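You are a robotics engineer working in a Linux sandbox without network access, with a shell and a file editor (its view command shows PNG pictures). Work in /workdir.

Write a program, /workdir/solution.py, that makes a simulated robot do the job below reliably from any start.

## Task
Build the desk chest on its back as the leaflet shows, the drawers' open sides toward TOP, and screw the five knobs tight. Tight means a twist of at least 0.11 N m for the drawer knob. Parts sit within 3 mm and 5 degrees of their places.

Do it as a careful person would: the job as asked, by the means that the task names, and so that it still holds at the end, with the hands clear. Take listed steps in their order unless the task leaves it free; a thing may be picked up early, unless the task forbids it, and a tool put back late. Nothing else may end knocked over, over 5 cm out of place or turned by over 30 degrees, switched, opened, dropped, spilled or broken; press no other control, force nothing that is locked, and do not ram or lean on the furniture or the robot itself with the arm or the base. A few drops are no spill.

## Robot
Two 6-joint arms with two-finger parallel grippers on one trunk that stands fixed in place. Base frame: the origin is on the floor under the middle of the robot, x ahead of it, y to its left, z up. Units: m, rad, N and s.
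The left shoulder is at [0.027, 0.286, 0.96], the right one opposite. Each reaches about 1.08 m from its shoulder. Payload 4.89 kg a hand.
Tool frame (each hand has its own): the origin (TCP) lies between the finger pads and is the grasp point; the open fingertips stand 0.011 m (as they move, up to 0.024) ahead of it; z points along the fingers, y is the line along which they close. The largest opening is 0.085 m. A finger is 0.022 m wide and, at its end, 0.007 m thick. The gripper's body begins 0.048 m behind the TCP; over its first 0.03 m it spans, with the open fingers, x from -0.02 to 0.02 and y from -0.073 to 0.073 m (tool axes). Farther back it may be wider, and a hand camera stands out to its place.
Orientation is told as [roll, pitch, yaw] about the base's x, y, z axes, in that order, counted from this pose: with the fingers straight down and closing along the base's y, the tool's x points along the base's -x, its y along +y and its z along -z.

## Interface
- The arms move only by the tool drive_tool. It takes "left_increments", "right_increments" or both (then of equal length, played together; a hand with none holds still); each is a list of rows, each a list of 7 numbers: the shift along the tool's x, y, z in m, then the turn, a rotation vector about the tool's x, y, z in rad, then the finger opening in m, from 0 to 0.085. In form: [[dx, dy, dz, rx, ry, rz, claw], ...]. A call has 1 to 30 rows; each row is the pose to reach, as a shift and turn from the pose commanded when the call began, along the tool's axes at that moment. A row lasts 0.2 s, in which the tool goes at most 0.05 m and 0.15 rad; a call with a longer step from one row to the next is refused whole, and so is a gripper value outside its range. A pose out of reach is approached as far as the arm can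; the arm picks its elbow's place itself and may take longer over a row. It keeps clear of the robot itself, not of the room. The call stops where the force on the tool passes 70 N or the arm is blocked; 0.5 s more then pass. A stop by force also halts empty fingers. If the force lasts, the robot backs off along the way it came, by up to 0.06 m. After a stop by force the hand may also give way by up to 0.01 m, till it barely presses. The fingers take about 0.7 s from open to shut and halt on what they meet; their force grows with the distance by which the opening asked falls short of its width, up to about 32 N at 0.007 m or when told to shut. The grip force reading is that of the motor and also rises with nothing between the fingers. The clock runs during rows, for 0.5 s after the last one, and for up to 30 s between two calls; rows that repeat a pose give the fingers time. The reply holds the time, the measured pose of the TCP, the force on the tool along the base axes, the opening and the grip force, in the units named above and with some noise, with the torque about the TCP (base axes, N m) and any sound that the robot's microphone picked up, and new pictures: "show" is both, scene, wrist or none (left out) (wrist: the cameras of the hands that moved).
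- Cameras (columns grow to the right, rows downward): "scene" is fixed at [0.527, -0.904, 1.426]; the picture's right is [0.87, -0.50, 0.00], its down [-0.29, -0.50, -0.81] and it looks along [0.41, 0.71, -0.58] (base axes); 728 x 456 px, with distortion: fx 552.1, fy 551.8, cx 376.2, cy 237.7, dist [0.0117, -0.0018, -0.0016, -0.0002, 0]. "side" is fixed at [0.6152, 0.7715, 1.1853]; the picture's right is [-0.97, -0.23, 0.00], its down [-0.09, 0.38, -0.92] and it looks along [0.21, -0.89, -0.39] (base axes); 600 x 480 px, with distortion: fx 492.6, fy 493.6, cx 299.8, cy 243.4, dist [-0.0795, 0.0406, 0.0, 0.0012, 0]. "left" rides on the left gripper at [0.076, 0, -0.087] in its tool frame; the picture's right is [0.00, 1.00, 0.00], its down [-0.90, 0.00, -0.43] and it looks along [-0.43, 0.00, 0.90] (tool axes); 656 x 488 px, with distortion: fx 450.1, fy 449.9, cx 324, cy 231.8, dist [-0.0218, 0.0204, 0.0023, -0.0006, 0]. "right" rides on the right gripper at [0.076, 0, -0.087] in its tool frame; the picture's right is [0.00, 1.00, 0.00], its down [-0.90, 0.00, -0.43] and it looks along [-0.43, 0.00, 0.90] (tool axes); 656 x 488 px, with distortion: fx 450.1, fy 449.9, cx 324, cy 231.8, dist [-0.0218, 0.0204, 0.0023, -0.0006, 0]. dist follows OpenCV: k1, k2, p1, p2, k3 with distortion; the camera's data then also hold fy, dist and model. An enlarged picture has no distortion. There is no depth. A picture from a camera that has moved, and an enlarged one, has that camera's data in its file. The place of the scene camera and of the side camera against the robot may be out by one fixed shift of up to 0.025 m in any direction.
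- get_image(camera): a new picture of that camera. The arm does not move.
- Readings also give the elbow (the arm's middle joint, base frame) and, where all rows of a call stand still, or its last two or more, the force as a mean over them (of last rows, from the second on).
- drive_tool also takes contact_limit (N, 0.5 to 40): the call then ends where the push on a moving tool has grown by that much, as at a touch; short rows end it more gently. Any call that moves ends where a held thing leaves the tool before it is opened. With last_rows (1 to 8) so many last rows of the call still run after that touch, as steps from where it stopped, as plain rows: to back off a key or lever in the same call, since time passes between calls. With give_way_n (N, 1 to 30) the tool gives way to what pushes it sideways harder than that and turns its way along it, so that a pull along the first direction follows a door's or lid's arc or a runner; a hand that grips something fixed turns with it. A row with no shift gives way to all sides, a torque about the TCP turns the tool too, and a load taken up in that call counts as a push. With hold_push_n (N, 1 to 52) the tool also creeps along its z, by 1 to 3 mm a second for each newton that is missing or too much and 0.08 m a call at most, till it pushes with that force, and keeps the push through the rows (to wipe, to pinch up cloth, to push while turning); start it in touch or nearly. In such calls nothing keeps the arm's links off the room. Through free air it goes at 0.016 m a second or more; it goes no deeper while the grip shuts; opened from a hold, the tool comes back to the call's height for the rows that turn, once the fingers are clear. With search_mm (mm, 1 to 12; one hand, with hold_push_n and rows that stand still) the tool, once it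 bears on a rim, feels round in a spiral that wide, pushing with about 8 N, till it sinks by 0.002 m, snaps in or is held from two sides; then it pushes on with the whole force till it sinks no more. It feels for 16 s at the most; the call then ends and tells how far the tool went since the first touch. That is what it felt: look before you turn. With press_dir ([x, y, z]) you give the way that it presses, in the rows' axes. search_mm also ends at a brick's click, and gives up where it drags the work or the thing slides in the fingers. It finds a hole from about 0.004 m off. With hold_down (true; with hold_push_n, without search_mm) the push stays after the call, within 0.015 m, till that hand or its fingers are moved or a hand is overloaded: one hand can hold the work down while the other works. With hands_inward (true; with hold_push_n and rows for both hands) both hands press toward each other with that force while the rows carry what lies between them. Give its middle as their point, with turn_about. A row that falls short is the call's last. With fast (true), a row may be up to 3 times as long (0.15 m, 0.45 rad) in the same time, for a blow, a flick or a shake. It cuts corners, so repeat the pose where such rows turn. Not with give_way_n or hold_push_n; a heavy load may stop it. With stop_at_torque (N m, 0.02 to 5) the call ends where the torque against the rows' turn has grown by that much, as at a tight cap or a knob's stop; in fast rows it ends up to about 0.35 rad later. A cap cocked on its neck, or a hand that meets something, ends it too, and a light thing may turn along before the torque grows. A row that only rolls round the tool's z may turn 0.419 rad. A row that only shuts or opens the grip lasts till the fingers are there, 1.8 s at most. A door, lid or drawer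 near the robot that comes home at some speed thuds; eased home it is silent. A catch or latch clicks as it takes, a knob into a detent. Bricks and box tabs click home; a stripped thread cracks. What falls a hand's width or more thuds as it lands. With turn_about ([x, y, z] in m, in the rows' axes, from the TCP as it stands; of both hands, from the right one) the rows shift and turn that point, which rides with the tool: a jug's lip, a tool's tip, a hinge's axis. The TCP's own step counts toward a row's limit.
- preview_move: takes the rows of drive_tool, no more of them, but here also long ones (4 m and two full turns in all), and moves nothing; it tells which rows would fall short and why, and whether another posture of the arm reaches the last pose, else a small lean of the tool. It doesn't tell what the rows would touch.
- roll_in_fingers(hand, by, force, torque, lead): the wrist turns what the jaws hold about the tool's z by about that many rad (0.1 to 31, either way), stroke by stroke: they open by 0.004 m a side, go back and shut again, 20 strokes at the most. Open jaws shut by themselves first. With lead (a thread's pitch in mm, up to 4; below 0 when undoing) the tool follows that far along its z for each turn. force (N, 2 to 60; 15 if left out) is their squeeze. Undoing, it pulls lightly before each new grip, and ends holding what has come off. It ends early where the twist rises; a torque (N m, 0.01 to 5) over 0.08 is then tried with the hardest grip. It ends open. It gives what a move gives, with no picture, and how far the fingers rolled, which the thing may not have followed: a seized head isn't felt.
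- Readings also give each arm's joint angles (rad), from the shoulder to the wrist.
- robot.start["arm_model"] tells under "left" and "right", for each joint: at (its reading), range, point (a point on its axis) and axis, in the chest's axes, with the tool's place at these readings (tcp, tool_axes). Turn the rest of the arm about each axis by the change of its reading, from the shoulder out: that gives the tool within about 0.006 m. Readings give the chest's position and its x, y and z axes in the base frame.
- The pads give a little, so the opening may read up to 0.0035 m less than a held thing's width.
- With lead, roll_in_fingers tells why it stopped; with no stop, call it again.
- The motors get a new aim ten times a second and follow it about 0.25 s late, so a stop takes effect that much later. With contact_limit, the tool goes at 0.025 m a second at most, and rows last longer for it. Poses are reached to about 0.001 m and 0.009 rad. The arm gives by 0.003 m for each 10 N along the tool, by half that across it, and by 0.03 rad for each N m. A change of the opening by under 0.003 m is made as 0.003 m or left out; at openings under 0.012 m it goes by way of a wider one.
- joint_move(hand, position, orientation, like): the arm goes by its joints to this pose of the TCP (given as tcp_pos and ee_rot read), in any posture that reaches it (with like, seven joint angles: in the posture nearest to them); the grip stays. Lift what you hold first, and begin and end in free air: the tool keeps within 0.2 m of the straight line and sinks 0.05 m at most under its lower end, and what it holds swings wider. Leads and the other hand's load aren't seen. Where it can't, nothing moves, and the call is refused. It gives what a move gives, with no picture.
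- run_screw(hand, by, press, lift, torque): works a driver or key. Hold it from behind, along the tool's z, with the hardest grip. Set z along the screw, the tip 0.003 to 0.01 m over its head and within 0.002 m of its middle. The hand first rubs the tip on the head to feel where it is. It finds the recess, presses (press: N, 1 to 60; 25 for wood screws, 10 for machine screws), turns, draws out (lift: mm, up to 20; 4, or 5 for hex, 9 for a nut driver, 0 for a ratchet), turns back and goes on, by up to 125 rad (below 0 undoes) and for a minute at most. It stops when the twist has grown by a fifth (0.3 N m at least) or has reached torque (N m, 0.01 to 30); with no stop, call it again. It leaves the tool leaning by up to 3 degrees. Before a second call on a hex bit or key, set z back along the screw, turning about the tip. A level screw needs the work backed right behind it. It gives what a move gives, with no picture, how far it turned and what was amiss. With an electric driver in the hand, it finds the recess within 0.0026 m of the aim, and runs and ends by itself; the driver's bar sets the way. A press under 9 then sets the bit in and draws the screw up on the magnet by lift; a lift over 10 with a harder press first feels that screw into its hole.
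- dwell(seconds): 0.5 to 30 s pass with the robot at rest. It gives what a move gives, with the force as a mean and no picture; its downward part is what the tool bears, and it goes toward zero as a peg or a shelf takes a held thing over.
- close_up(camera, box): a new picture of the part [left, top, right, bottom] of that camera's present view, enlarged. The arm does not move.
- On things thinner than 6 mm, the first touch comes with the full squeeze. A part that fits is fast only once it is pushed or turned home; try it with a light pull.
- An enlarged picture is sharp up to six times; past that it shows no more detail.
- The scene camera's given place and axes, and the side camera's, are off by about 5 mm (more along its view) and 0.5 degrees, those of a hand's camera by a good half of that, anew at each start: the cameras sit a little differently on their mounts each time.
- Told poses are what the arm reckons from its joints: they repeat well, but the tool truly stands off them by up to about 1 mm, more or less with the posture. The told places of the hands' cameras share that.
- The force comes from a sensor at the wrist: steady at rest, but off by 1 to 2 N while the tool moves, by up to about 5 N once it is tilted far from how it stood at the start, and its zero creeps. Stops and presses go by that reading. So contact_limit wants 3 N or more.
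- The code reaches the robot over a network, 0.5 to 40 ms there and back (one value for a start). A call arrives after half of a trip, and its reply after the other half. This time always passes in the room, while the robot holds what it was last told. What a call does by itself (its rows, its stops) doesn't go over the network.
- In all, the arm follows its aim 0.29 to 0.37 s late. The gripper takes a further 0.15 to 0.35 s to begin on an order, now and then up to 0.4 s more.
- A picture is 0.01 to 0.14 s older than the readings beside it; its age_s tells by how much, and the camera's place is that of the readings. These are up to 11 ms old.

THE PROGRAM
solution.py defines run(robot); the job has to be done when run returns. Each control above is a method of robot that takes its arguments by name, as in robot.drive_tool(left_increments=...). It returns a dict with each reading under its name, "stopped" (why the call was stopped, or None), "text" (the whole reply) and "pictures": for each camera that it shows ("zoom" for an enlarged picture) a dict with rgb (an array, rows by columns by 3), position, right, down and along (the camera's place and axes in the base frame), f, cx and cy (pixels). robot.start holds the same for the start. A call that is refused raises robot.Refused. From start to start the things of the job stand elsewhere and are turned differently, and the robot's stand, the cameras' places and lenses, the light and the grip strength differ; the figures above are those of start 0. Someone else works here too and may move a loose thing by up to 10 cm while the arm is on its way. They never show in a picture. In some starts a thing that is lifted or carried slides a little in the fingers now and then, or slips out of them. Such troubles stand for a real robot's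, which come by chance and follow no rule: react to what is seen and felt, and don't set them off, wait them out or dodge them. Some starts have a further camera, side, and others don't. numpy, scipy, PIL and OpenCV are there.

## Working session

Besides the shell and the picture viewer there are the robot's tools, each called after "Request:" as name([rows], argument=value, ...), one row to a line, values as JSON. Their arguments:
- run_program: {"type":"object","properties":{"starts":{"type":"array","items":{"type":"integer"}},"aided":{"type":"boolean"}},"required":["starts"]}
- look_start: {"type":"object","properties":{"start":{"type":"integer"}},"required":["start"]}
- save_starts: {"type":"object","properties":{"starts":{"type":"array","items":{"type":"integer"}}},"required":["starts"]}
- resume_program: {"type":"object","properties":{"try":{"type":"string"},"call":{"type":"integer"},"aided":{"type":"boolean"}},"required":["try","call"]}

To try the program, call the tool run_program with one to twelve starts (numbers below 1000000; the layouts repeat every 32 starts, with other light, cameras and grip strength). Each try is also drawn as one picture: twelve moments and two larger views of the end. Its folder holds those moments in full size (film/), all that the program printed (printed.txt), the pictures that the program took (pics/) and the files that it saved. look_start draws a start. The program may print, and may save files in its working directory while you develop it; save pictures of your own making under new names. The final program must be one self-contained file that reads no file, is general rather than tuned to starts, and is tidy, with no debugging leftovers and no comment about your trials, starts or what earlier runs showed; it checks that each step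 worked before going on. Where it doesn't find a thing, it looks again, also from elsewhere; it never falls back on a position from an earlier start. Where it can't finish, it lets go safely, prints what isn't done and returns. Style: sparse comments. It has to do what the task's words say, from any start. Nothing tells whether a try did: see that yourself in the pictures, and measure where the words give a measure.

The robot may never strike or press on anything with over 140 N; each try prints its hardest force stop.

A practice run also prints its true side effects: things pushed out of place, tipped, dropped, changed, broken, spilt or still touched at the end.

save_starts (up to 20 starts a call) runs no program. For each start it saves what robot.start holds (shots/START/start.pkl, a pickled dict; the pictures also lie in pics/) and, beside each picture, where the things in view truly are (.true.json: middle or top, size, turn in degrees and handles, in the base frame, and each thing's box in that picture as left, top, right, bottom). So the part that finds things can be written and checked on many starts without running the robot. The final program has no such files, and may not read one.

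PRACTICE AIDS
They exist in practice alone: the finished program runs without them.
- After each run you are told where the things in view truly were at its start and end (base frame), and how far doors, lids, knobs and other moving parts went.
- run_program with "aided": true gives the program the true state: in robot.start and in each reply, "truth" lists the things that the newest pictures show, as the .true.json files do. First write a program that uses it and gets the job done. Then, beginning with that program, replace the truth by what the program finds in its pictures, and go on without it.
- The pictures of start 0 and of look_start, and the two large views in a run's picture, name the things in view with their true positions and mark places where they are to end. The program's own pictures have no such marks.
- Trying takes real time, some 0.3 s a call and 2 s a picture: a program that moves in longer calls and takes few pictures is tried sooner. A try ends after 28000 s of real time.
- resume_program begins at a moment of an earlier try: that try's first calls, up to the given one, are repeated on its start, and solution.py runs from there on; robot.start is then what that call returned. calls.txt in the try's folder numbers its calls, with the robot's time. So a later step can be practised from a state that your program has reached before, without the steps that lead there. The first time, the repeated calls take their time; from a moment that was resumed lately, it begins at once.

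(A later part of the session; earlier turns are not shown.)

View /workdir/tmp/a.png

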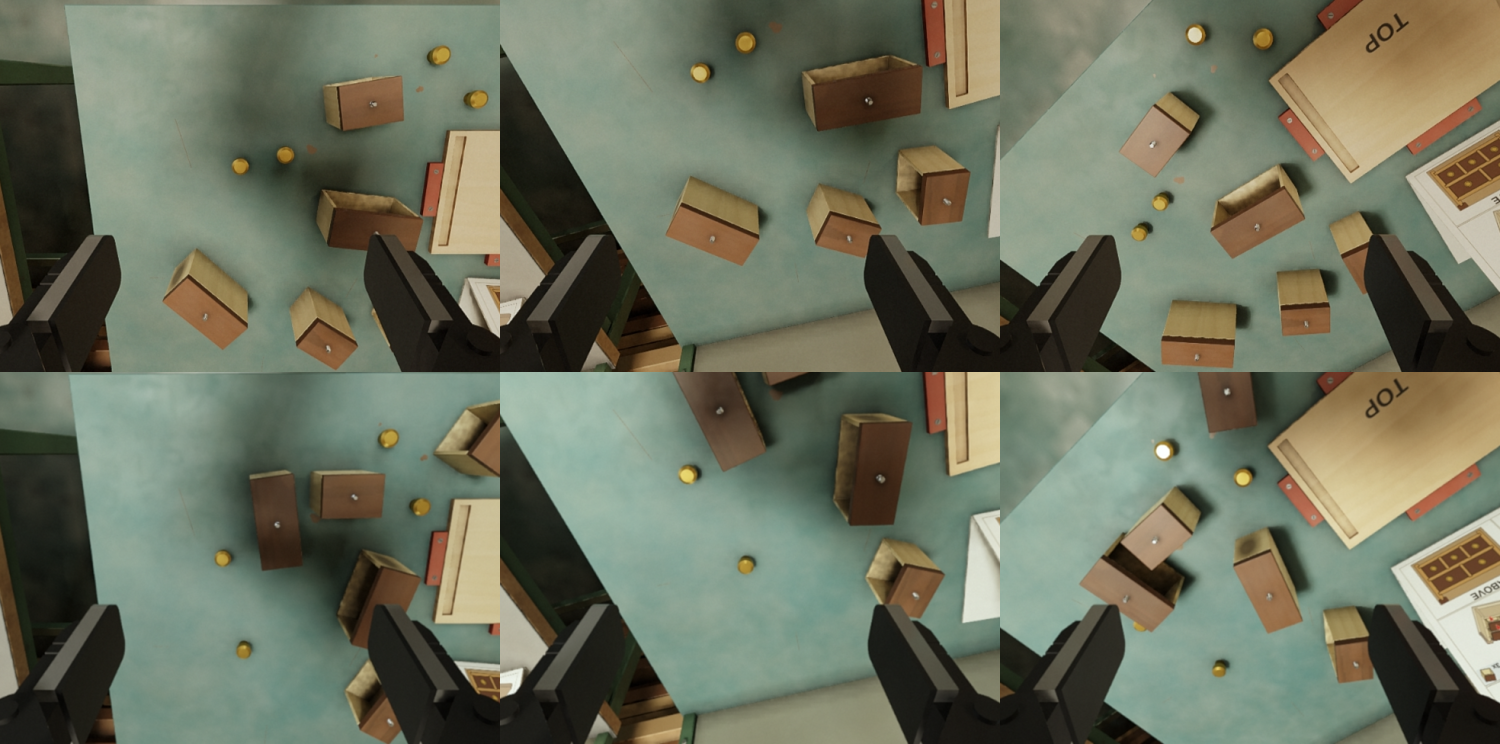

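```bash
cd /workdir && wc -l src/*.py && cat b.sh rs.sh
```

```text
   174 src/a_base.py
   138 src/b_shapes.py
   407 src/c_vision.py
   176 src/d_arm.py
   157 src/dev.py
    81 src/e_station.py
   246 src/f_plan.py
   208 src/g_bench.py
   169 src/h_moves.py
   118 src/i_knobs.py
   100 src/j_job.py
  1974 total
#!/bin/bash
# b.sh [experiment] : builds solution.py with debug hooks
cd /workdir; cat src/?_*.py src/dev.py ${1:+src/$1.py} > solution.py; python3 -c "import ast;ast.parse(open('solution.py').read())"
#!/bin/bash
# rs.sh run:call ... : appends saved states to solution.py for resume_program
cd /workdir; python3 - "$@" <<'Q'
import sys,base64,re
for a in sys.argv[1:]:
    run,call=a.split(':')
    t=[float(re.search(r' t(\d+) ',l).group(1)) for l in open(f'runs/{run}/log.txt') if l.startswith(f'    {call} ')][0]
    open('solution.py','a').write('\nRESUME[%r] = %r\n'%(t,base64.b64encode(open(f'runs/{run}/state_{call}.pkl','rb').read())))
Q
```

```bash
cd /workdir && cat src/a_base.py src/b_shapes.py
```

```text
"""Builds the desk chest on its back: carcass, drawers, knobs.

All work is planned in the frame of the station: origin on the bench under the middle of the back
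panel's grooves, x from TOP toward the feet, z up. Each arm measures that frame for itself.
Poses are 4 x 4 matrices; most functions also take stacks of them.
"""
import itertools
import math
from collections import namedtuple
from functools import cached_property, lru_cache

import cv2
import numpy as np
from scipy.optimize import least_squares
from scipy.spatial.transform import Rotation

PI = math.pi
X, Y, Z = np.eye(3)
DOWN = np.diag([-1.0, 1.0, -1.0, 1.0])
OPEN = 0.085
inv = np.linalg.inv
norm = np.linalg.norm


class Trouble(Exception):
    """A step did not work."""


class Dropped(Trouble):
    """The load has left the fingers."""


# ---------------------------------------------------------------- geometry

def vectors(*parts):
    return np.stack(np.broadcast_arrays(*parts), -1).astype(float)


def table(*columns):
    """All combinations of the values, one to a row."""
    return np.stack(np.meshgrid(*columns, indexing="ij"), -1).reshape(-1, len(columns))


def unit(v):
    return v / np.maximum(norm(v, axis=-1, keepdims=True), 1e-12)


def frame(position=(0, 0, 0), turn=(0, 0, 0)):
    position, turn = np.broadcast_arrays(position, turn)
    T = np.zeros(turn.shape[:-1] + (4, 4))
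    T[..., :3, :3] = Rotation.from_rotvec(np.array(turn, float).reshape(-1, 3)).as_matrix().reshape(T[..., :3, :3].shape)
    T[..., :3, 3], T[..., 3, 3] = position, 1
    return T


def upright(position, yaw=0.0):
    return frame(position, vectors(0, 0, yaw))


def tool(position, yaw=0.0, pitch=0.0, roll=0.0):
    """A pose of the tool. Pitch tilts it about the closing line; below 0 the camera goes down."""
    return upright(position, yaw) @ frame(turn=vectors(0, pitch, 0)) @ frame(turn=vectors(roll, 0, 0)) @ DOWN


def turn_of(T):
    return Rotation.from_matrix(T[..., :3, :3].reshape(-1, 3, 3)).as_rotvec().reshape(T[..., 0, :3].shape)


def place(T):
    return T[..., :3, 3]


def shifted(T, x=0.0, y=0.0, z=0.0):
    return frame(vectors(x, y, z)) @ T


def turned(T, turn, about):
    return frame(about, turn) @ frame(-np.asarray(about)) @ T


def carry(T, points):
    points = np.asarray(points, float)
    return points @ np.swapaxes(T[..., :3, :3], -1, -2) + (T[..., None, :3, 3] if points.ndim > 1 else place(T))


def wrap(angle):
    return (angle + PI) % (2 * PI) - PI


def yaw_of(T):
    """The part of a pose's turn that is about the upright."""
    return math.atan2(T[1, 0] - T[0, 1], T[0, 0] + T[1, 1])


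def between(start, end, step, swing, turns=0):
    """Poses along a straight line, without its start; the yaw goes the short way, plus some whole turns."""
    yaw = yaw_of(end @ inv(start)) + 2 * PI * turns
    tilt, shift = turn_of(upright(0 * Z, -yaw) @ end @ inv(start)), place(end) - place(start)
    count = max(1, math.ceil(max(norm(shift) / step, math.hypot(yaw, norm(tilt)) / swing) - 0.01))
    shares = np.arange(1, count + 1) / count
    poses = upright(0 * Z, shares * yaw) @ frame(turn=shares[:, None] * tilt) @ start
    poses[:, :3, 3] = place(start) + shares[:, None] * shift
    return poses


Box = namedtuple("Box", "pose half")


def block(x, y, z):
    low, high = np.transpose([x, y, z])
    return Box(frame((low + high) / 2), (high - low) / 2)


def corners(box):
    return carry(box.pose, table((-1, 1), (-1, 1), (-1, 1)) * box.half)


def clearance(centres, radii, boxes, far=0.06):
    """The least distance of each set of balls from the boxes; below 0 where they overlap."""
    sets = centres.reshape(-1, *centres.shape[-2:])
    least, reach = np.full(len(sets), far), np.reshape(radii, (-1, 1)) + far
    low, high = (sets - reach).min(1), (sets + reach).max(1)
    for box in boxes:
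        extent = abs(box.pose[:3, :3]) @ box.half
        near = np.all((place(box.pose) + extent > low) & (place(box.pose) - extent < high), 1)
        if near.any():
            x, y, z = abs(box.pose[:3, :3].T @ (sets[near] - place(box.pose)).reshape(-1, 3).T) - box.half[:, None]
            distance = np.sqrt(sum(np.maximum(v, 0) ** 2 for v in (x, y, z))) + np.minimum(np.maximum(np.maximum(x, y), z), 0)
            least[near] = np.minimum(least[near], (distance.reshape(-1, sets.shape[1]) - radii).min(1))
    return least.reshape(centres.shape[:-2])


def headroom(centres, radii, boxes, margin, step=0.005, most=0.3):
    """How far each set of balls has to rise to clear the boxes by the margin."""
    rise, low = np.zeros(len(centres)), np.arange(len(centres))
    while len(low):
        short = margin - clearance(centres[low] + rise[low, None, None] * Z, radii, boxes, margin)
        rise[low] += np.maximum(short, step) * (short > 1e-4)
        low = low[(short > 1e-4) & (rise[low] <= most)]
    return rise


def ray_hits(box, eye, rays):
    """How many lengths of each ray it takes from the eye to the box."""
    origin, rays = (eye - place(box.pose)) @ box.pose[:3, :3], rays @ box.pose[:3, :3] + 1e-12
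    one, other = (box.half - origin) / rays, (-box.half - origin) / rays
    enters, leaves = np.minimum(one, other).max(-1), np.maximum(one, other).min(-1)
    return np.where((enters < leaves) & (leaves > 0), enters, np.inf)


def level_grid(centre, reach, step):
    """Points on a level plane; the rows go along x, the columns along y."""
    x, y = (np.arange(-round(r / step), round(r / step) + 1) * step for r in np.broadcast_to(reach, 2))
    return vectors(x[:, None], y, 0) + centre


def fingertip(gap):
    """How far the fingertips stand ahead of the TCP."""
    return 0.024 - 0.013 * (gap / OPEN) ** 2


def hand_balls(gap, slack=0.0):
    """Centres and radii of balls that fill the hand as it shuts by the slack to the gap; the fingers come first."""
    tip, pad = fingertip(gap), np.minimum(gap + slack, OPEN) / 2
    knuckle = tip - 0.089 - 0.1 * gap
    pairs = [(0.0075, pad + 0.0035, tip - 0.0035, 0.0035), (0.0045, pad + 0.007, tip - 0.013, 0.007),
             (0.0045, pad + 0.007, tip - 0.025, 0.007), (0.007, pad + 0.010, tip - 0.042, 0.009),
             (0.004, pad + 0.023, tip - 0.049, 0.008), (0.012, pad / 2 + 0.0125, tip / 2 - 0.061, 0.007)]
    finger = [(sign * x, y, z, r) for x, y, z, r in pairs for sign in (-1, 1)]
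    finger += [(0, pad / 2 + 0.040, (tip - 0.049 + knuckle) / 2, 0.011), (0, 0.057, knuckle, 0.012)]
    body = [(0.008, 0, -0.060, 0.012), (-0.008, 0, -0.060, 0.012), (0, 0, -0.125, 0.044), (0, 0, -0.175, 0.046),
            (-0.045, 0, -0.098, 0.026), (0.087, 0, -0.097, 0.022)]
    balls = finger + [(x, -y, z, r) for x, y, z, r in finger] + body
    return np.stack([vectors(x + 0 * pad, y, z) for x, y, z, _ in balls], -2), np.array([ball[3] for ball in balls])


# ---------------------------------------------------------------- the shapes of the things

HALF_TURNS = frame(turn=PI * np.array([0 * X, X, Y, Z]))
SPINS = upright(0 * Z, np.arange(36) * PI / 18)
PANEL_TOP, RACK_TOP, RIM = 0.010, 0.018, 0.095
KNOB_WIDTH, STUD, DRAWER_HEIGHT = 0.023, 0.009, 0.085


def edge_points(a, b, one, other, spacing=0.004):
    """Points along an edge, each with the edge's direction and the normals of its two faces."""
    a, b = np.array(a, float), np.array(b, float)
    count = max(1, round(norm(b - a) / spacing))
    return [(a + (b - a) * (k + 0.5) / count, unit(b - a), one, other) for k in range(count)]


def prism_edges(outline, bottom, top, spacing=0.004):
    """The edges of an upright prism on an anticlockwise outline, without the hollow upright ones."""
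    points = vectors(*np.transpose(outline), 0)
    outward = unit(np.cross(np.roll(points, -1, 0) - points, Z))
    edges = []
    for a, b, before, out in zip(points, np.roll(points, -1, 0), np.roll(outward, 1, 0), outward):
        edges += edge_points(a + top * Z, b + top * Z, out, Z, spacing)
        edges += edge_points(a + bottom * Z, b + bottom * Z, out, -Z, spacing)
        if np.cross(before, out)[2] > 0.5:
            edges += edge_points(a + bottom * Z, a + top * Z, before, out, spacing)
    return edges


def rectangle(length, width):
    return np.array([(-1, -1), (1, -1), (1, 1), (-1, 1)]) * (length / 2, width / 2)


def notches(places, y, mouth, bottom, depth):
    """Corners of notches in a face at y, in anticlockwise order."""
    way = -np.sign(y)
    return [(x + way * dx / 2, y + way * dy) for x in sorted(places, reverse=y > 0)
            for dx, dy in ((-mouth, 0), (-bottom, depth), (bottom, depth), (mouth, 0))]


def tongue(x, thickness, root):
    """Corners of a board's end at x with its dovetail, in anticlockwise order."""
    way = np.sign(x)
    half = [(0, thickness), (0, root), (0.006, root + 0.002)]
    return ([(x + way * dx, -way * dy / 2) for dx, dy in half] + [(x + way * dx, way * dy / 2) for dx, dy in half[::-1]])


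def face_points(box, faces=(X, -X, Y, -Y, Z, -Z)):
    """Points on faces of a box, in the form of points on edges."""
    grids = [[[way] if way else np.linspace(-1, 1, 3 + 2 * int(half / 0.03) + 2)[1:-1] for way, half in zip(face, box.half)]
             for face in faces]
    return np.array([(point, face, face, face) for face, grid in zip(faces, grids)
                     for point in carry(box.pose, table(*grid) * box.half)])


def pale(red, yellow):
    return (red > 0.02) & (yellow > 1.15 * red)


def brown(red, yellow):
    return (red > 0.12) & (yellow < 1.15 * red)


def brass(red, yellow):
    return (yellow > 0.6) & (yellow > 1.7 * red)


class Shape:
    """A kind of thing, in a frame at its middle with z up as it stands in the chest."""

    def __init__(self, name, body, edges, turns=(0,), solids=None, guide=0.085, skin=None):
        self.name, self.body, self.guide = name, body, guide
        self.skin = skin or {pale: face_points(body)}
        self.edges, self.turns, self.solids = np.array(edges), HALF_TURNS[list(turns)], solids or [body]
        self.variants = HALF_TURNS[{1: [0, 1, 2, 3], 2: [0, 3], 4: [0]}[len(turns)]]
        self.height = 2 * body.half[2]
        self.core = carry(body.pose, table(*(np.linspace(-1, 1, 2 + int(half / 0.012)) * max(half - 0.004, 0.001)
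                                             for half in body.half)))

    def boxes(self, T):
        return [Box(T @ box.pose, box.half) for box in self.solids]


def prism(name, outline, length, width, height, turns, guide=0.085, tint=pale):
    body = block(length, (-width / 2, width / 2), (-height / 2, height / 2))
    return Shape(name, body, prism_edges(outline, -height / 2, height / 2), turns, None, guide, {tint: face_points(body)})


def board(name, front, back):
    outline = (notches(back, -0.006, 0.011, 0.011, 0.003) + tongue(0.1165, 0.012, 0.008)
               + notches(front, 0.006, 0.011, 0.011, 0.003) + tongue(-0.1165, 0.012, 0.008))
    return prism(name, outline, (-0.1165, 0.1165), 0.012, 0.085, (0, 2))


def drawer(name, length):
    """The front is up and the open side toward -y."""
    x, y, z, front, wall = length / 2, 0.025, DRAWER_HEIGHT / 2, DRAWER_HEIGHT / 2 - 0.010, 0.005
    edges = prism_edges(rectangle(length, 2 * y), -z, z)
    ring = vectors(*rectangle(length, 2 * y).T, front)
    for a, b, out in zip(ring, np.roll(ring, -1, 0), (-Y, X, Y, -X)):
        edges += edge_points(a, b, out, out)
    mouth = [(wall - x, -y, front), (wall - x, -y, wall - z), (x - wall, -y, wall - z), (x - wall, -y, front)]
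    for a, b in zip(mouth, mouth[1:]):
        edges += edge_points(a, b, -Y, -Y)
    solids = [block((-x, x), (-y, y), (front, z)), block((-x, x), (y - wall, y), (-z, z)),
              block((-x, x), (-y, y), (-z, wall - z)), block((-x, wall - x), (-y, y), (-z, z)),
              block((x - wall, x), (-y, y), (-z, z)), block((-0.003, 0.003), (-0.003, 0.003), (z, z + STUD))]
    skin = {brown: face_points(solids[0]), pale: face_points(block((-x, x), (-y, y), (-z, front)), (X, -X, Y, -Y, -Z))}
    return Shape(name, block((-x, x), (-y, y), (-z, z)), edges, solids=solids, skin=skin)


def knob():
    profile = np.array([(3, -11.5), (8.5, -11.5), (8.5, -8), (6, -3), (11.5, -0.5), (11.5, 7.7), (7.9, 11.8), (0, 11.8)]) / 1000
    normals = unit(np.diff(profile, axis=0)[:, ::-1] * (1, -1))
    edges = []
    for k, angle in itertools.product((0, 1, 2, 4, 5, 6), np.arange(0, 2 * PI, PI / 12)):
        spin = np.array([(math.cos(angle), math.sin(angle), 0), Z])
        edges.append((profile[k] @ spin, np.cross(Z, spin[0]), normals[max(k - 1, 0)] @ spin, normals[k] @ spin))
    solids = [block((-0.0105, 0.0105), (-0.0105, 0.0105), (-0.0005, 0.010)), block((-0.006, 0.006), (-0.006, 0.006), (-0.0115, 0))]
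    return Shape("knob", block(*[(-0.0115, 0.0115)] * 3), edges, solids=solids, guide=STUD,
                 skin={brass: np.array([(point, Z, Z, -Z) for point in table(*[(-0.006, 0, 0.006)] * 2, (-0.007, 0.004))])})


SLOTS = (-0.069, -0.006, 0.057)
SIDE = prism("side", [(-0.0825, -0.007), *tongue(0.0765, 0.014, 0.007), *notches(SLOTS, 0.007, 0.009, 0.011, 0.0065),
                      (-0.0825, 0.007)], (-0.0825, 0.0765), 0.014, 0.090, (0,), guide=0.005)
FLOOR, TOP, SHELF = board("floor", [0], []), board("top", [], [-0.0405, 0.0405]), board("shelf", [-0.0405, 0.0405], [0])
DIVIDER = prism("divider", rectangle(0.056, 0.010), (-0.028, 0.028), 0.010, 0.085, (0, 1, 2, 3))
FOOT = prism("foot", [*rectangle(0.0194, 0.0274), (-0.0097, 0.004), (-0.0035, 0.005), (-0.0035, -0.005), (-0.0097, -0.004)],
             (-0.010, 0.010), 0.028, 0.085, (0, 1), tint=brown)
SMALL, WIDE, KNOB = drawer("small drawer", 0.070), drawer("wide drawer", 0.110), knob()
LEAFLET = prism("leaflet", rectangle(0.42, 0.002), (-0.21, 0.21), 0.002, 0.297, (0,))
BOARDS, DRAWERS = (FLOOR, TOP, SHELF), (SMALL, WIDE)

BENCH = block((-0.25, 0.45), (-0.65, 0.6), (-0.05, 0))
FIXTURES = [BENCH, block((-0.0907, 0.0963), (-0.14, 0.14), (0, PANEL_TOP)), block((-0.111, 0.117), (-0.048, 0.048), (0, PANEL_TOP)),
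            block((-0.043, 0.033), (-0.16, 0.16), (0, PANEL_TOP)), block((-0.203, 0.14), (0.187, 0.453), (0, RACK_TOP))]
```

```bash
cd /workdir && cat src/c_vision.py
```

```text
# ---------------------------------------------------------------- pictures

BINS = 8


def redness(rgb):
    return (rgb[..., 0] - rgb[..., 1]) / (rgb[..., 0] + rgb[..., 1] + 10)


def yellowness(rgb):
    return (rgb[..., 1] - rgb[..., 2]) / (rgb[..., 1] + rgb[..., 2] + 10)


def sample(image, pixels):
    flat = pixels.reshape(-1, 2).astype(np.float32)
    rows = np.resize(flat, (len(flat) // 512 + 1, 512, 2))
    values = cv2.remap(image, rows[..., 0], rows[..., 1], cv2.INTER_LINEAR, borderMode=cv2.BORDER_REPLICATE)
    return values.reshape(-1, *image.shape[2:])[:len(flat)].reshape(pixels.shape[:-1] + image.shape[2:])


class View:
    """A hand camera's picture, without distortion, and the camera's pose in the station frame."""

    def __init__(self, picture, arm):
        self.focal = np.array([picture["f"], picture.get("fy", picture["f"])])
        self.middle = np.array([picture["cx"], picture["cy"]])
        self.size = np.array(picture["rgb"].shape[1::-1])
        lens = np.c_[np.r_[np.diag(self.focal), [[0, 0]]], [*self.middle, 1]]
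        maps = cv2.initUndistortRectifyMap(lens, np.array(picture.get("dist", [0.0] * 5)), None, lens, self.size, cv2.CV_32F)
        self.rgb = cv2.remap(picture["rgb"].astype(np.float32), *maps, cv2.INTER_CUBIC, borderMode=cv2.BORDER_REPLICATE).clip(0)
        self.told = frame(picture["position"])
        axes = np.stack([picture["right"], picture["down"], picture["along"]], 1)
        self.told[:3, :3] = Rotation.from_matrix(axes).as_matrix()
        self.pose = inv(arm.station) @ self.told @ arm.mount
        centres, radii = hand_balls(arm.gap)
        self.fingers = np.zeros(self.size[::-1], np.uint8)
        for centre, radius in zip(carry(arm.pose, centres[:-4]), radii):
            depth = (centre - self.eye) @ self.pose[:3, 2]
            if depth > 0.02:
                cv2.circle(self.fingers, self.project(centre).astype(int).tolist(), int((radius + 0.003) / depth * self.focal[0]), 1, -1)

    @property
    def eye(self):
        return place(self.pose)

    def project(self, points, pose=None):
        pose = self.pose if pose is None else pose
        local = (np.asarray(points, float) - place(pose)) @ pose[:3, :3]
        return local[..., :2] / np.maximum(local[..., 2:], 1e-3) * self.focal + self.middle

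    def rays(self, pixels):
        return vectors(*np.moveaxis((pixels - self.middle) / self.focal, -1, 0), 1) @ self.pose[:3, :3].T

    def shows(self, points, border=3):
        pixels = self.project(points)
        return np.all((pixels >= border) & (pixels < self.size - border), -1) & (sample(self.fingers, pixels) == 0)

    def colours(self, points):
        return sample(self.rgb, self.project(points))

    @cached_property
    def tones(self):
        """Brightness and two colour differences, on a logarithmic scale."""
        return np.log(self.rgb + 20) @ np.float32([[1 / 3, 1, 0.5], [1 / 3, -1, 0.5], [1 / 3, 0, -1]])

    @cached_property
    def contrast(self):
        """The strength of an edge at each pixel, from 0 to 255, for each direction that it may run in."""
        x, y = np.meshgrid(*[np.arange(-5, 6)] * 2)
        layers = []
        for angle in np.arange(BINS) * PI / BINS:
            along, across = x * math.cos(angle) + y * math.sin(angle), y * math.cos(angle) - x * math.sin(angle)
            kernel = across * np.exp(-across ** 2 / 1.8 - along ** 2 / 10)
            layers.append(norm(cv2.filter2D(self.tones, -1, kernel * 2 / abs(kernel).sum()), axis=-1))
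        layers = np.array(layers)
        layers *= np.clip(4 * layers / (layers.max(0) + 1e-6) - 2.4, 0, 1)
        return (255 * layers / (layers + 0.08)).astype(np.uint8)

    @cached_property
    def ridges(self):
        """The same, on the middle lines of the edges alone."""
        layers = []
        for k, layer in enumerate(self.contrast):
            across = [(1, 0), (1, -1), (0, 1), (1, 1)][round(k * 4 / BINS) % 4]
            beside = [np.roll(layer, np.multiply(across, way), (0, 1)) for way in (-1, 1)]
            layers.append(layer * (layer >= np.maximum(*beside)))
        return np.array(layers)

    @cached_property
    def segments(self):
        """The ends of the straight edges in the picture."""
        found = [cv2.createLineSegmentDetector().detect(np.clip(128 + 110 * (layer - np.median(layer)), 0, 255).astype(np.uint8))[0]
                 for layer in np.moveaxis(self.tones, -1, 0)[:2]]
        ends = np.concatenate([lines.reshape(-1, 2, 2) for lines in found if lines is not None] + [np.zeros((0, 2, 2))])
        return ends[norm(ends[:, 1] - ends[:, 0], axis=1) > 12]


def direction_bin(along):
    return np.rint(np.arctan2(along[..., 1], along[..., 0]) * (BINS / PI)).astype(int) % BINS


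class Sight:
    """A view together with what is known to stand in it, which hides other things and accounts for edges."""

    def __init__(self, view, known):
        self.view = view
        width, height = view.size
        self.depth = np.full((height // 2, width // 2), np.inf)
        rays = view.rays(vectors(np.arange(width // 2), np.arange(height // 2)[:, None]) * 2 + 0.5)
        for box in FIXTURES[1:] + [box for shape, T in known for box in shape.boxes(T)]:
            pixels = np.clip(view.project(corners(box)) / 2, 0, view.size // 2).astype(int)
            window = tuple(slice(low, high + 1) for low, high in zip(pixels.min(0)[::-1], pixels.max(0)[::-1]))
            self.depth[window] = np.minimum(self.depth[window], ray_hits(box, view.eye, rays[window]))
        self.depth[view.fingers[::2, ::2] > 0] = -1
        self.depth[:2], self.depth[-2:], self.depth[:, :2], self.depth[:, -2:] = -1, -1, -1, -1
        self.taken = np.zeros(view.contrast.shape, np.uint8)
        for shape, T in known:
            pixels, along, seen = self.trace(shape.edges, T)
            for pixel, way in zip(pixels[seen], along[seen]):
                for k in direction_bin(way) + np.array([-1, 0, 1]):
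                    cv2.line(self.taken[k % BINS], *np.rint([pixel - 2 * way, pixel + 2 * way]).astype(int).tolist(), 1, 3)

    def lookup(self, image, pixels, *layer):
        column, row = np.moveaxis(np.clip(np.rint(pixels), 0, np.array(image.shape[:-3:-1]) - 1).astype(int), -1, 0)
        return image[(*layer, row, column)]

    def in_front(self, pixels, depths):
        return (depths < self.lookup(self.depth, pixels / 2 - 0.25) + 0.004) & (depths > 0.02)

    def trace(self, edges, T):
        """Pixels of the edges' points, the way that a millimetre of edge runs there, and which points show."""
        view = self.view
        relative = inv(view.pose) @ T
        local, ways = carry(relative, edges[:, 0]), edges[:, 1] @ np.swapaxes(relative[..., :3, :3], -1, -2)
        depths = np.maximum(local[..., 2:], 1e-3)
        flat = local[..., :2] / depths
        pixels = flat * view.focal + view.middle
        along = (ways[..., :2] - flat * ways[..., 2:]) / depths * (view.focal / 1000)
        eye = np.einsum("...j,...jk->...k", view.eye - place(T), T[..., :3, :3])
        facing = np.maximum(*(eye @ edges[:, k].T - np.sum(edges[:, 0] * edges[:, k], -1) for k in (2, 3)))
        return pixels, along, (facing > 0.04 * depths[..., 0]) & self.in_front(pixels, depths[..., 0])

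    def spread(self, slack):
        """How well an edge that nothing known accounts for lies near each pixel, from 0 to 255."""
        fresh = (self.view.ridges >> self.taken).reshape(-1, self.view.size[0])
        wide = [cv2.dilate(fresh, cv2.getStructuringElement(cv2.MORPH_ELLIPSE, (2 * r + 1,) * 2)) for r in (slack - 1, slack)]
        return (wide[0] // 2 + wide[1] // 2).reshape(self.taken.shape)

    @cached_property
    def loose(self):
        return self.spread(3)

    @cached_property
    def tight(self):
        return self.spread(2)


class Scene:
    """Finds shapes in several views."""

    def __init__(self, views, known):
        self.sights = [Sight(view, known) for view in views]
        self.solids = FIXTURES[:-1] + [box for shape, T in known for box in shape.boxes(T)]

    def tally(self, edges, poses, maps="tight"):
        """For each pose, how much of the edges lies on edges in the pictures, and how much of them shows."""
        total, count = np.zeros((2,) + poses.shape[:-2])
        for sight in self.sights:
            pixels, along, seen = sight.trace(edges, poses)
            weights = seen * np.minimum(norm(along, axis=-1), 1) / len(edges) / len(self.sights)
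            total += np.sum(sight.lookup(getattr(sight, maps), pixels, direction_bin(along)) * weights, -1) / 255
            count += weights.sum(-1)
        return total, count

    def match(self, edges, poses, maps="tight"):
        total, count = self.tally(edges, poses, maps)
        return total / (count + 0.04)

    def tinted(self, shape, T):
        """The share of the shape's surface that has the right colour, for the worst of its colours."""
        shares = []
        for tint, points in shape.skin.items():
            rgb = np.concatenate([sample(sight.view.rgb, pixels[seen]) for sight in self.sights
                                  for pixels, _, seen in [sight.trace(points, T)]])
            right = tint(*-np.diff(np.log(rgb + 5)).T)[rgb[:, 0] < 245]
            shares.append((right.sum() + 2) / (len(right) + 2))
        return min(shares)

    def score(self, shape, T):
        return self.match(shape.edges, T) * min(1, 0.4 + 0.75 * self.tinted(shape, T))

    def best(self, edges, poses, count, maps="loose"):
        scores = np.concatenate([self.match(edges, part, maps) for part in np.array_split(poses, len(poses) // 2000 + 1)])
        return poses[np.argsort(-scores)[:count]]

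    def refine(self, shape, T, freedom=(0.004,) * 3 + (0.05,) * 3, axes=np.eye(4), slacks=(5, 4, 3, 2, 1.5, 1.5)):
        """Draws the pose onto the nearest edges. The freedom is that of shifts and turns in axes fixed to the shape."""
        moved = np.zeros(6)
        for slack in slacks:
            offsets, rows, pivot = np.arange(-slack - 1, slack + 1.1, 0.5), [], T @ axes
            for sight in self.sights:
                view = sight.view
                pixels, along, seen = sight.trace(shape.edges, T)
                if not seen.any():
                    continue
                points, pixels, along = carry(T, shape.edges[seen, 0]), pixels[seen], along[seen]
                across = unit(along[:, ::-1] * (1, -1))
                spots = pixels[:, None] + offsets[:, None] * across[:, None]
                spots[..., 1] += direction_bin(along)[:, None] * view.size[1]
                profile = sample(view.contrast.reshape(-1, view.size[0]), spots) / 255
                left, here, right = profile[:, :-4], profile[:, 2:-2], profile[:, 4:]
                merit = here * (here >= profile[:, 1:-3]) * (here > profile[:, 3:-1]) * np.exp(-0.5 * (offsets[2:-2] / slack) ** 2)
                at = np.arange(len(points)), merit.argmax(1)
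                miss = offsets[2:-2][at[1]] + np.clip((right - left)[at] / (4 * here - 2 * left - 2 * right + 1e-6)[at], -0.5, 0.5)
                pull = vectors(*(across * view.focal).T, -np.sum(across * (pixels - view.middle), 1))
                pull = pull @ view.pose[:3, :3].T / ((points - view.eye) @ view.pose[:3, 2])[:, None] @ pivot[:3, :3]
                rows.append(np.c_[pull, np.cross(carry(inv(pivot), points), pull), miss, merit[at] ** 2])
            if not rows:
                break
            slopes, misses, merits = np.split(np.concatenate(rows), [6, 7], 1)
            stiffness, step = 4 / np.square(np.maximum(freedom, 1e-6)), np.zeros((6, 1))
            for width in (2, 0.7, 0.4, 0.3):
                weighted = slopes * merits / (1 + ((misses - slopes @ step) / (width * slack)) ** 2) ** 2
                step = np.linalg.solve(weighted.T @ slopes + np.diag(stiffness), weighted.T @ misses - (stiffness * moved)[:, None])
            moved += step[:, 0]
            T = pivot @ frame(*step.reshape(2, 3)) @ inv(axes)
        return T

    def lines(self, centre, reach, count):
        """Straight edges in space, near the centre, on which the views agree."""
        sides = []
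        for sight in self.sights:
            ends = sight.view.segments
            middles, bins = ends.mean(1), direction_bin(ends[:, 1] - ends[:, 0])
            rays = unit(sight.view.rays(ends))
            near = norm(np.cross(centre - sight.view.eye, unit(rays.sum(1))), axis=1) < reach + 0.05
            keep = near & (sight.lookup(sight.taken, middles, bins) == 0) & (sight.lookup(sight.depth, middles / 2) > 0)
            sides.append((sight.view.eye, rays[keep], unit(np.cross(rays[keep, 0], rays[keep, 1]))))
        found = [np.zeros((0, 2, 3))]
        for (eye, rays, planes), (other_eye, other_rays, other_planes) in itertools.permutations(sides, 2):
            lengths = (other_planes @ (other_eye - eye)) / (rays @ other_planes.T + 1e-9)
            ends = np.swapaxes(eye + lengths[..., None] * rays[:, :, None], 1, 2)
            inside = (norm(ends.mean(2) - centre, axis=-1) < reach) & (ends[..., 2].min(-1) > -0.004)
            mine, theirs = np.nonzero(inside & (abs(planes @ other_planes.T) < 0.97) & (ends[..., 2].max(-1) < 0.22))
            ends = ends[mine, theirs]
            aim, span = unit(ends.mean(1) - other_eye), other_rays[theirs]
            found.append(ends[np.sum((aim - span[:, 0]) * (aim - span[:, 1]), 1) < 0])
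        ends = np.concatenate(found)
        points = ends[:, :1] + np.linspace(0.1, 0.9, 6)[:, None] * (ends[:, 1:] - ends[:, :1])
        free = clearance(points[:, ::5, None], 0, self.solids + FIXTURES[-1:], 0.005).max(1) > 0.004
        ends, points, support = ends[free], points[free], np.zeros(free.sum())
        for sight in self.sights:
            pixels = sight.view.project(points)
            seen = sight.in_front(pixels, (points - sight.view.eye) @ sight.view.pose[:3, 2])
            values = sight.lookup(sight.tight, pixels, direction_bin(pixels[:, -1] - pixels[:, 0])[:, None]) / 255
            support += np.mean((np.minimum(values, 0.6) - 0.2) * seen, 1)
        lengths = norm(ends[:, 1] - ends[:, 0], axis=1)
        worth, lines = (support - 0.7) * np.sqrt(lengths) * (lengths < 0.26), []
        while len(lines) < count and len(worth) and worth.max() > 0:
            lines.append(ends[worth.argmax()])
            worth[np.minimum(*(norm(ends - line, axis=-1).max(1) for line in (lines[-1], lines[-1][::-1]))) < 0.008] = 0
        return lines

    def fits(self, shape, poses):
        """Whether the shape would be clear of what is known."""
        return clearance(carry(poses, shape.core), 0, self.solids, 0.001) > -0.002

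    def box_poses(self, shape, lines):
        """Poses of the shape's body with a corner at the end of a line and an edge along it."""
        poses, spin = [np.zeros((0, 4, 4))], frame(turn=np.arange(0, 2 * PI, 0.06)[:, None] * X)
        for a, b in lines + [line[::-1] for line in lines]:
            along = unit(b - a)
            side = unit(np.cross(along, Z if abs(along[2]) < 0.9 else X))
            corner = np.r_[np.c_[along, side, np.cross(along, side), a], [[0, 0, 0, 1]]]
            for order in itertools.permutations(range(3)):
                half = shape.body.half[list(order)]
                if 0.5 * half[0] < norm(b - a) < 2 * half[0] + 0.008:
                    inner = frame(half)
                    inner[:3, :3] = np.eye(3)[list(order)] * np.linalg.det(np.eye(3)[list(order)])
                    poses.append(corner @ spin @ inner)
        return np.concatenate(poses)

    def box_candidates(self, shape, lines):
        half = shape.body.half
        outline = np.array(prism_edges(rectangle(*2 * half[:2]), -half[2], half[2], half.max() / 3))
        poses = self.box_poses(shape, lines)
        poses = self.best(outline, poses[place(poses)[:, 2] - abs(poses[:, 2, :3]) @ half > -0.005], 1500)
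        poses = poses[self.fits(shape, poses @ inv(shape.body.pose))][:500]
        return (poses[:, None] @ shape.variants @ inv(shape.body.pose)).reshape(-1, 4, 4)

    def standing_drawers(self, shape, centre, reach):
        """Places where a brown front of that size lies at the height of a standing drawer."""
        step, (length, width, height) = 0.002, shape.body.half
        grid = level_grid((*centre[:2], DRAWER_HEIGHT - 0.002), reach, step)
        total, seen = np.zeros((2,) + grid.shape[:2], np.float32)
        for sight in self.sights:
            rgb, shown = sight.view.colours(grid), sight.view.shows(grid)
            total += np.clip((redness(rgb) - 0.6 * yellowness(rgb)) / 0.08, -0.2, 1) * shown
            seen += shown
        yaws, scores = np.arange(0, PI, PI / 36), []
        for yaw in yaws:
            x, y, _ = abs(np.moveaxis(carry(upright(0 * Z, -yaw), level_grid(0 * Z, 0.075, step)), -1, 0))
            beyond = np.maximum(x - length, y - width)
            rim, ring = (beyond > -0.010) & (beyond < -0.001), (beyond > 0.003) & (beyond < 0.011)
            parts = [(0.5, beyond < 0), (0.5, rim), (-0.5, ring & (x > length)), (-0.5, ring & (y > width))]
            scores.append(cv2.filter2D(total / np.maximum(seen, 1), -1, sum(weight * mask / mask.sum() for weight, mask in parts)))
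        spots, yaws = grid.reshape(-1, 3) * (1, 1, 0) + height * Z, yaws[np.argmax(scores, 0)].ravel()
        return [upright(spots[k], yaws[k]) for k in peaks((np.max(scores, 0) * (seen > 0)).ravel(), spots, 0.3, 0.05)]

    def brass_spots(self, centre, reach, top=0.125):
        """Places that look like brass in all views."""
        x, y = (np.arange(-r, r + 0.001, 0.005) for r in np.broadcast_to(reach, 2))
        spots = table(centre[0] + x, centre[1] + y, np.arange(0.0115, top, 0.005))
        votes, seen = np.zeros((2, len(spots)))
        for sight in self.sights:
            view = sight.view
            shiny = np.float32(brass(*np.moveaxis(-np.diff(np.log(view.rgb + 5)), -1, 0)) | (view.rgb[..., 1] > 250))
            pixels = view.project(spots)
            shown = sight.in_front(pixels, (spots - view.eye) @ view.pose[:3, 2])
            blob = cv2.GaussianBlur(shiny, (0, 0), 5) - 0.7 * cv2.blur(shiny, (70, 70))
            votes, seen = votes + sight.lookup(blob, pixels) * shown, seen + shown
        votes = votes / (seen + 0.7) * (clearance(spots[:, None], 0.007, self.solids, 0.001) > 0)
        return spots[list(itertools.islice(peaks(votes, spots, 0.2, 0.018), 10))]

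    def knob_at(self, spot):
        """The pose of a knob near the spot: standing, on its head or lying, unless it is clearly none of these."""
        fits, shifts = [], frame(spot + table(*[(-0.003, 0, 0.003)] * 3))[:, None]
        for tilts, give in ((0,), 0), ((PI,), 0), ((1.33,), 0), (np.arange(1, 12) * PI / 12, 0.2):
            attitudes = [upright(0 * Z, yaw) @ frame(turn=tilt * Y) for tilt in tilts
                         for yaw in np.linspace(0, 2 * PI, 1 + round(24 * math.sin(tilt)), False)]
            for T in distinct(KNOB, self.best(KNOB.edges[::2], (shifts @ attitudes).reshape(-1, 4, 4), 100), 3):
                freedom = (0.004,) * 3 + (give, give, 0.2 * (len(attitudes) > 1))
                T = self.refine(KNOB, T, freedom, level_axes(T), (4, 3, 2, 1.5))
                fits.append((self.score(KNOB, T) - 0.3 * give, T))
        T = max(fits, key=lambda fit: fit[0])[1]
        return T @ upright(0 * Z, math.atan2(T[2, 1], T[2, 0]))

    def variant(self, shape, T):
        """The best fit among the ways that the shape can lie in the box that it fills at T."""
        poses = [self.refine(shape, T @ shape.body.pose @ turn @ inv(shape.body.pose), slacks=(3, 2, 1.5, 1.5))
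                 for turn in shape.variants]
        total, count = self.tally(shape.edges, np.array(poses))
        return poses[np.argmax(total * [min(1, 0.4 + 0.75 * self.tinted(shape, T)) for T in poses] - 0.35 * count)]

    def open_side(self, shape, T):
        """Counts the views that show a standing drawer open toward its -y, less those that show it open toward its +y."""
        votes, (length, width, top) = 0, shape.body.half
        middle, under = np.linspace(-1, 1, 15) * (length - 0.012), top - np.linspace(0.014, 0.022, 5)
        for sight in self.sights:
            eye = carry(inv(T), sight.view.eye)
            side, rim = np.sign(eye[1]), length - np.array([0.002, 0.003])
            patches = [carry(T, table(x, side * width, z)) for x, z in
                       ((middle, under), (middle, top - np.array([0.004, 0.005, 0.006])), (rim, under), (-rim, under))]
            points = np.concatenate(patches)
            if abs(eye[1]) > 0.3 * norm(eye) and sight.in_front(sight.view.project(points), (points - sight.view.eye) @ sight.view.pose[:3, 2]).all():
                inside, front, *rims = (math.log(np.median(sight.view.colours(patch)[:, 1]) + 5) for patch in patches)
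                votes -= side * (inside - min(rims) < -0.3 and inside - front < 0.75)
                votes += side * (inside - min(rims) > -0.12 and inside - front > 0.8)
        return votes

    def ranked(self, shape, poses):
        return sorted([(self.score(shape, T), T) for T in poses if self.fits(shape, T)], key=lambda pair: -pair[0])

    def search(self, shape, centre, reach, count=10):
        """Likely poses of the shape near the centre, each with its score, the best first."""
        if shape is KNOB:
            return self.ranked(KNOB, map(self.knob_at, self.brass_spots(centre, reach)))
        poses = self.box_candidates(shape, self.lines(centre, reach, 5 * count))
        poses = distinct(shape, self.best(shape.edges[::3], poses, len(poses)), count)
        return self.ranked(shape, [self.variant(shape, self.refine(shape, T)) for T in poses])


def level_axes(T):
    """Axes in the frame of T that are those of the station."""
    return inv(T) @ frame(place(T))


def peaks(scores, places, least, apart):
    scores = scores.copy()
    while scores.max() > least:
        best = scores.argmax()
        yield best
        scores[norm(places - places[best], axis=-1) < apart] = least


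def distinct(shape, poses, count):
    """The first few of the poses that are not nearly the same as one before them."""
    chosen = []
    while len(poses) and len(chosen) < count:
        chosen.append(poses[0])
        relative, half = inv(poses[0]) @ poses, shape.body.half
        swing = 0.012 * norm(relative[:, :3, 2] - Z, axis=1) if shape is KNOB else abs(abs(relative[:, :3, :3]) @ half - half).max(1)
        poses = poses[norm(place(relative), axis=1) + swing > 0.008]
    return chosen


def find_leaflet(views):
    """Finds the foot of the leaflet, then its sides."""
    scene, edges = Scene(views, []), LEAFLET.edges
    stance = frame(turn=0.52 * Y) @ upright(LEAFLET.body.half * Z, PI / 2)
    foot = edges[(edges[:, 0, 2] < -0.148) & (abs(edges[:, 0, 0]) < 0.12) & (edges[:, 0, 1] > 0)][::3]
    x, yaw = table(np.arange(0.11, 0.27, 0.0015), np.arange(-0.3, 0.3, 0.01)).T
    T, = scene.best(foot, upright(vectors(x, 0.08, 0), yaw) @ stance, 1)
    T, = scene.best(edges[(edges[:, 1, 2] == 1)][::3], T @ frame(np.arange(-0.2, 0.2, 0.001)[:, None] * X), 1)
    return scene.refine(LEAFLET, T)
```

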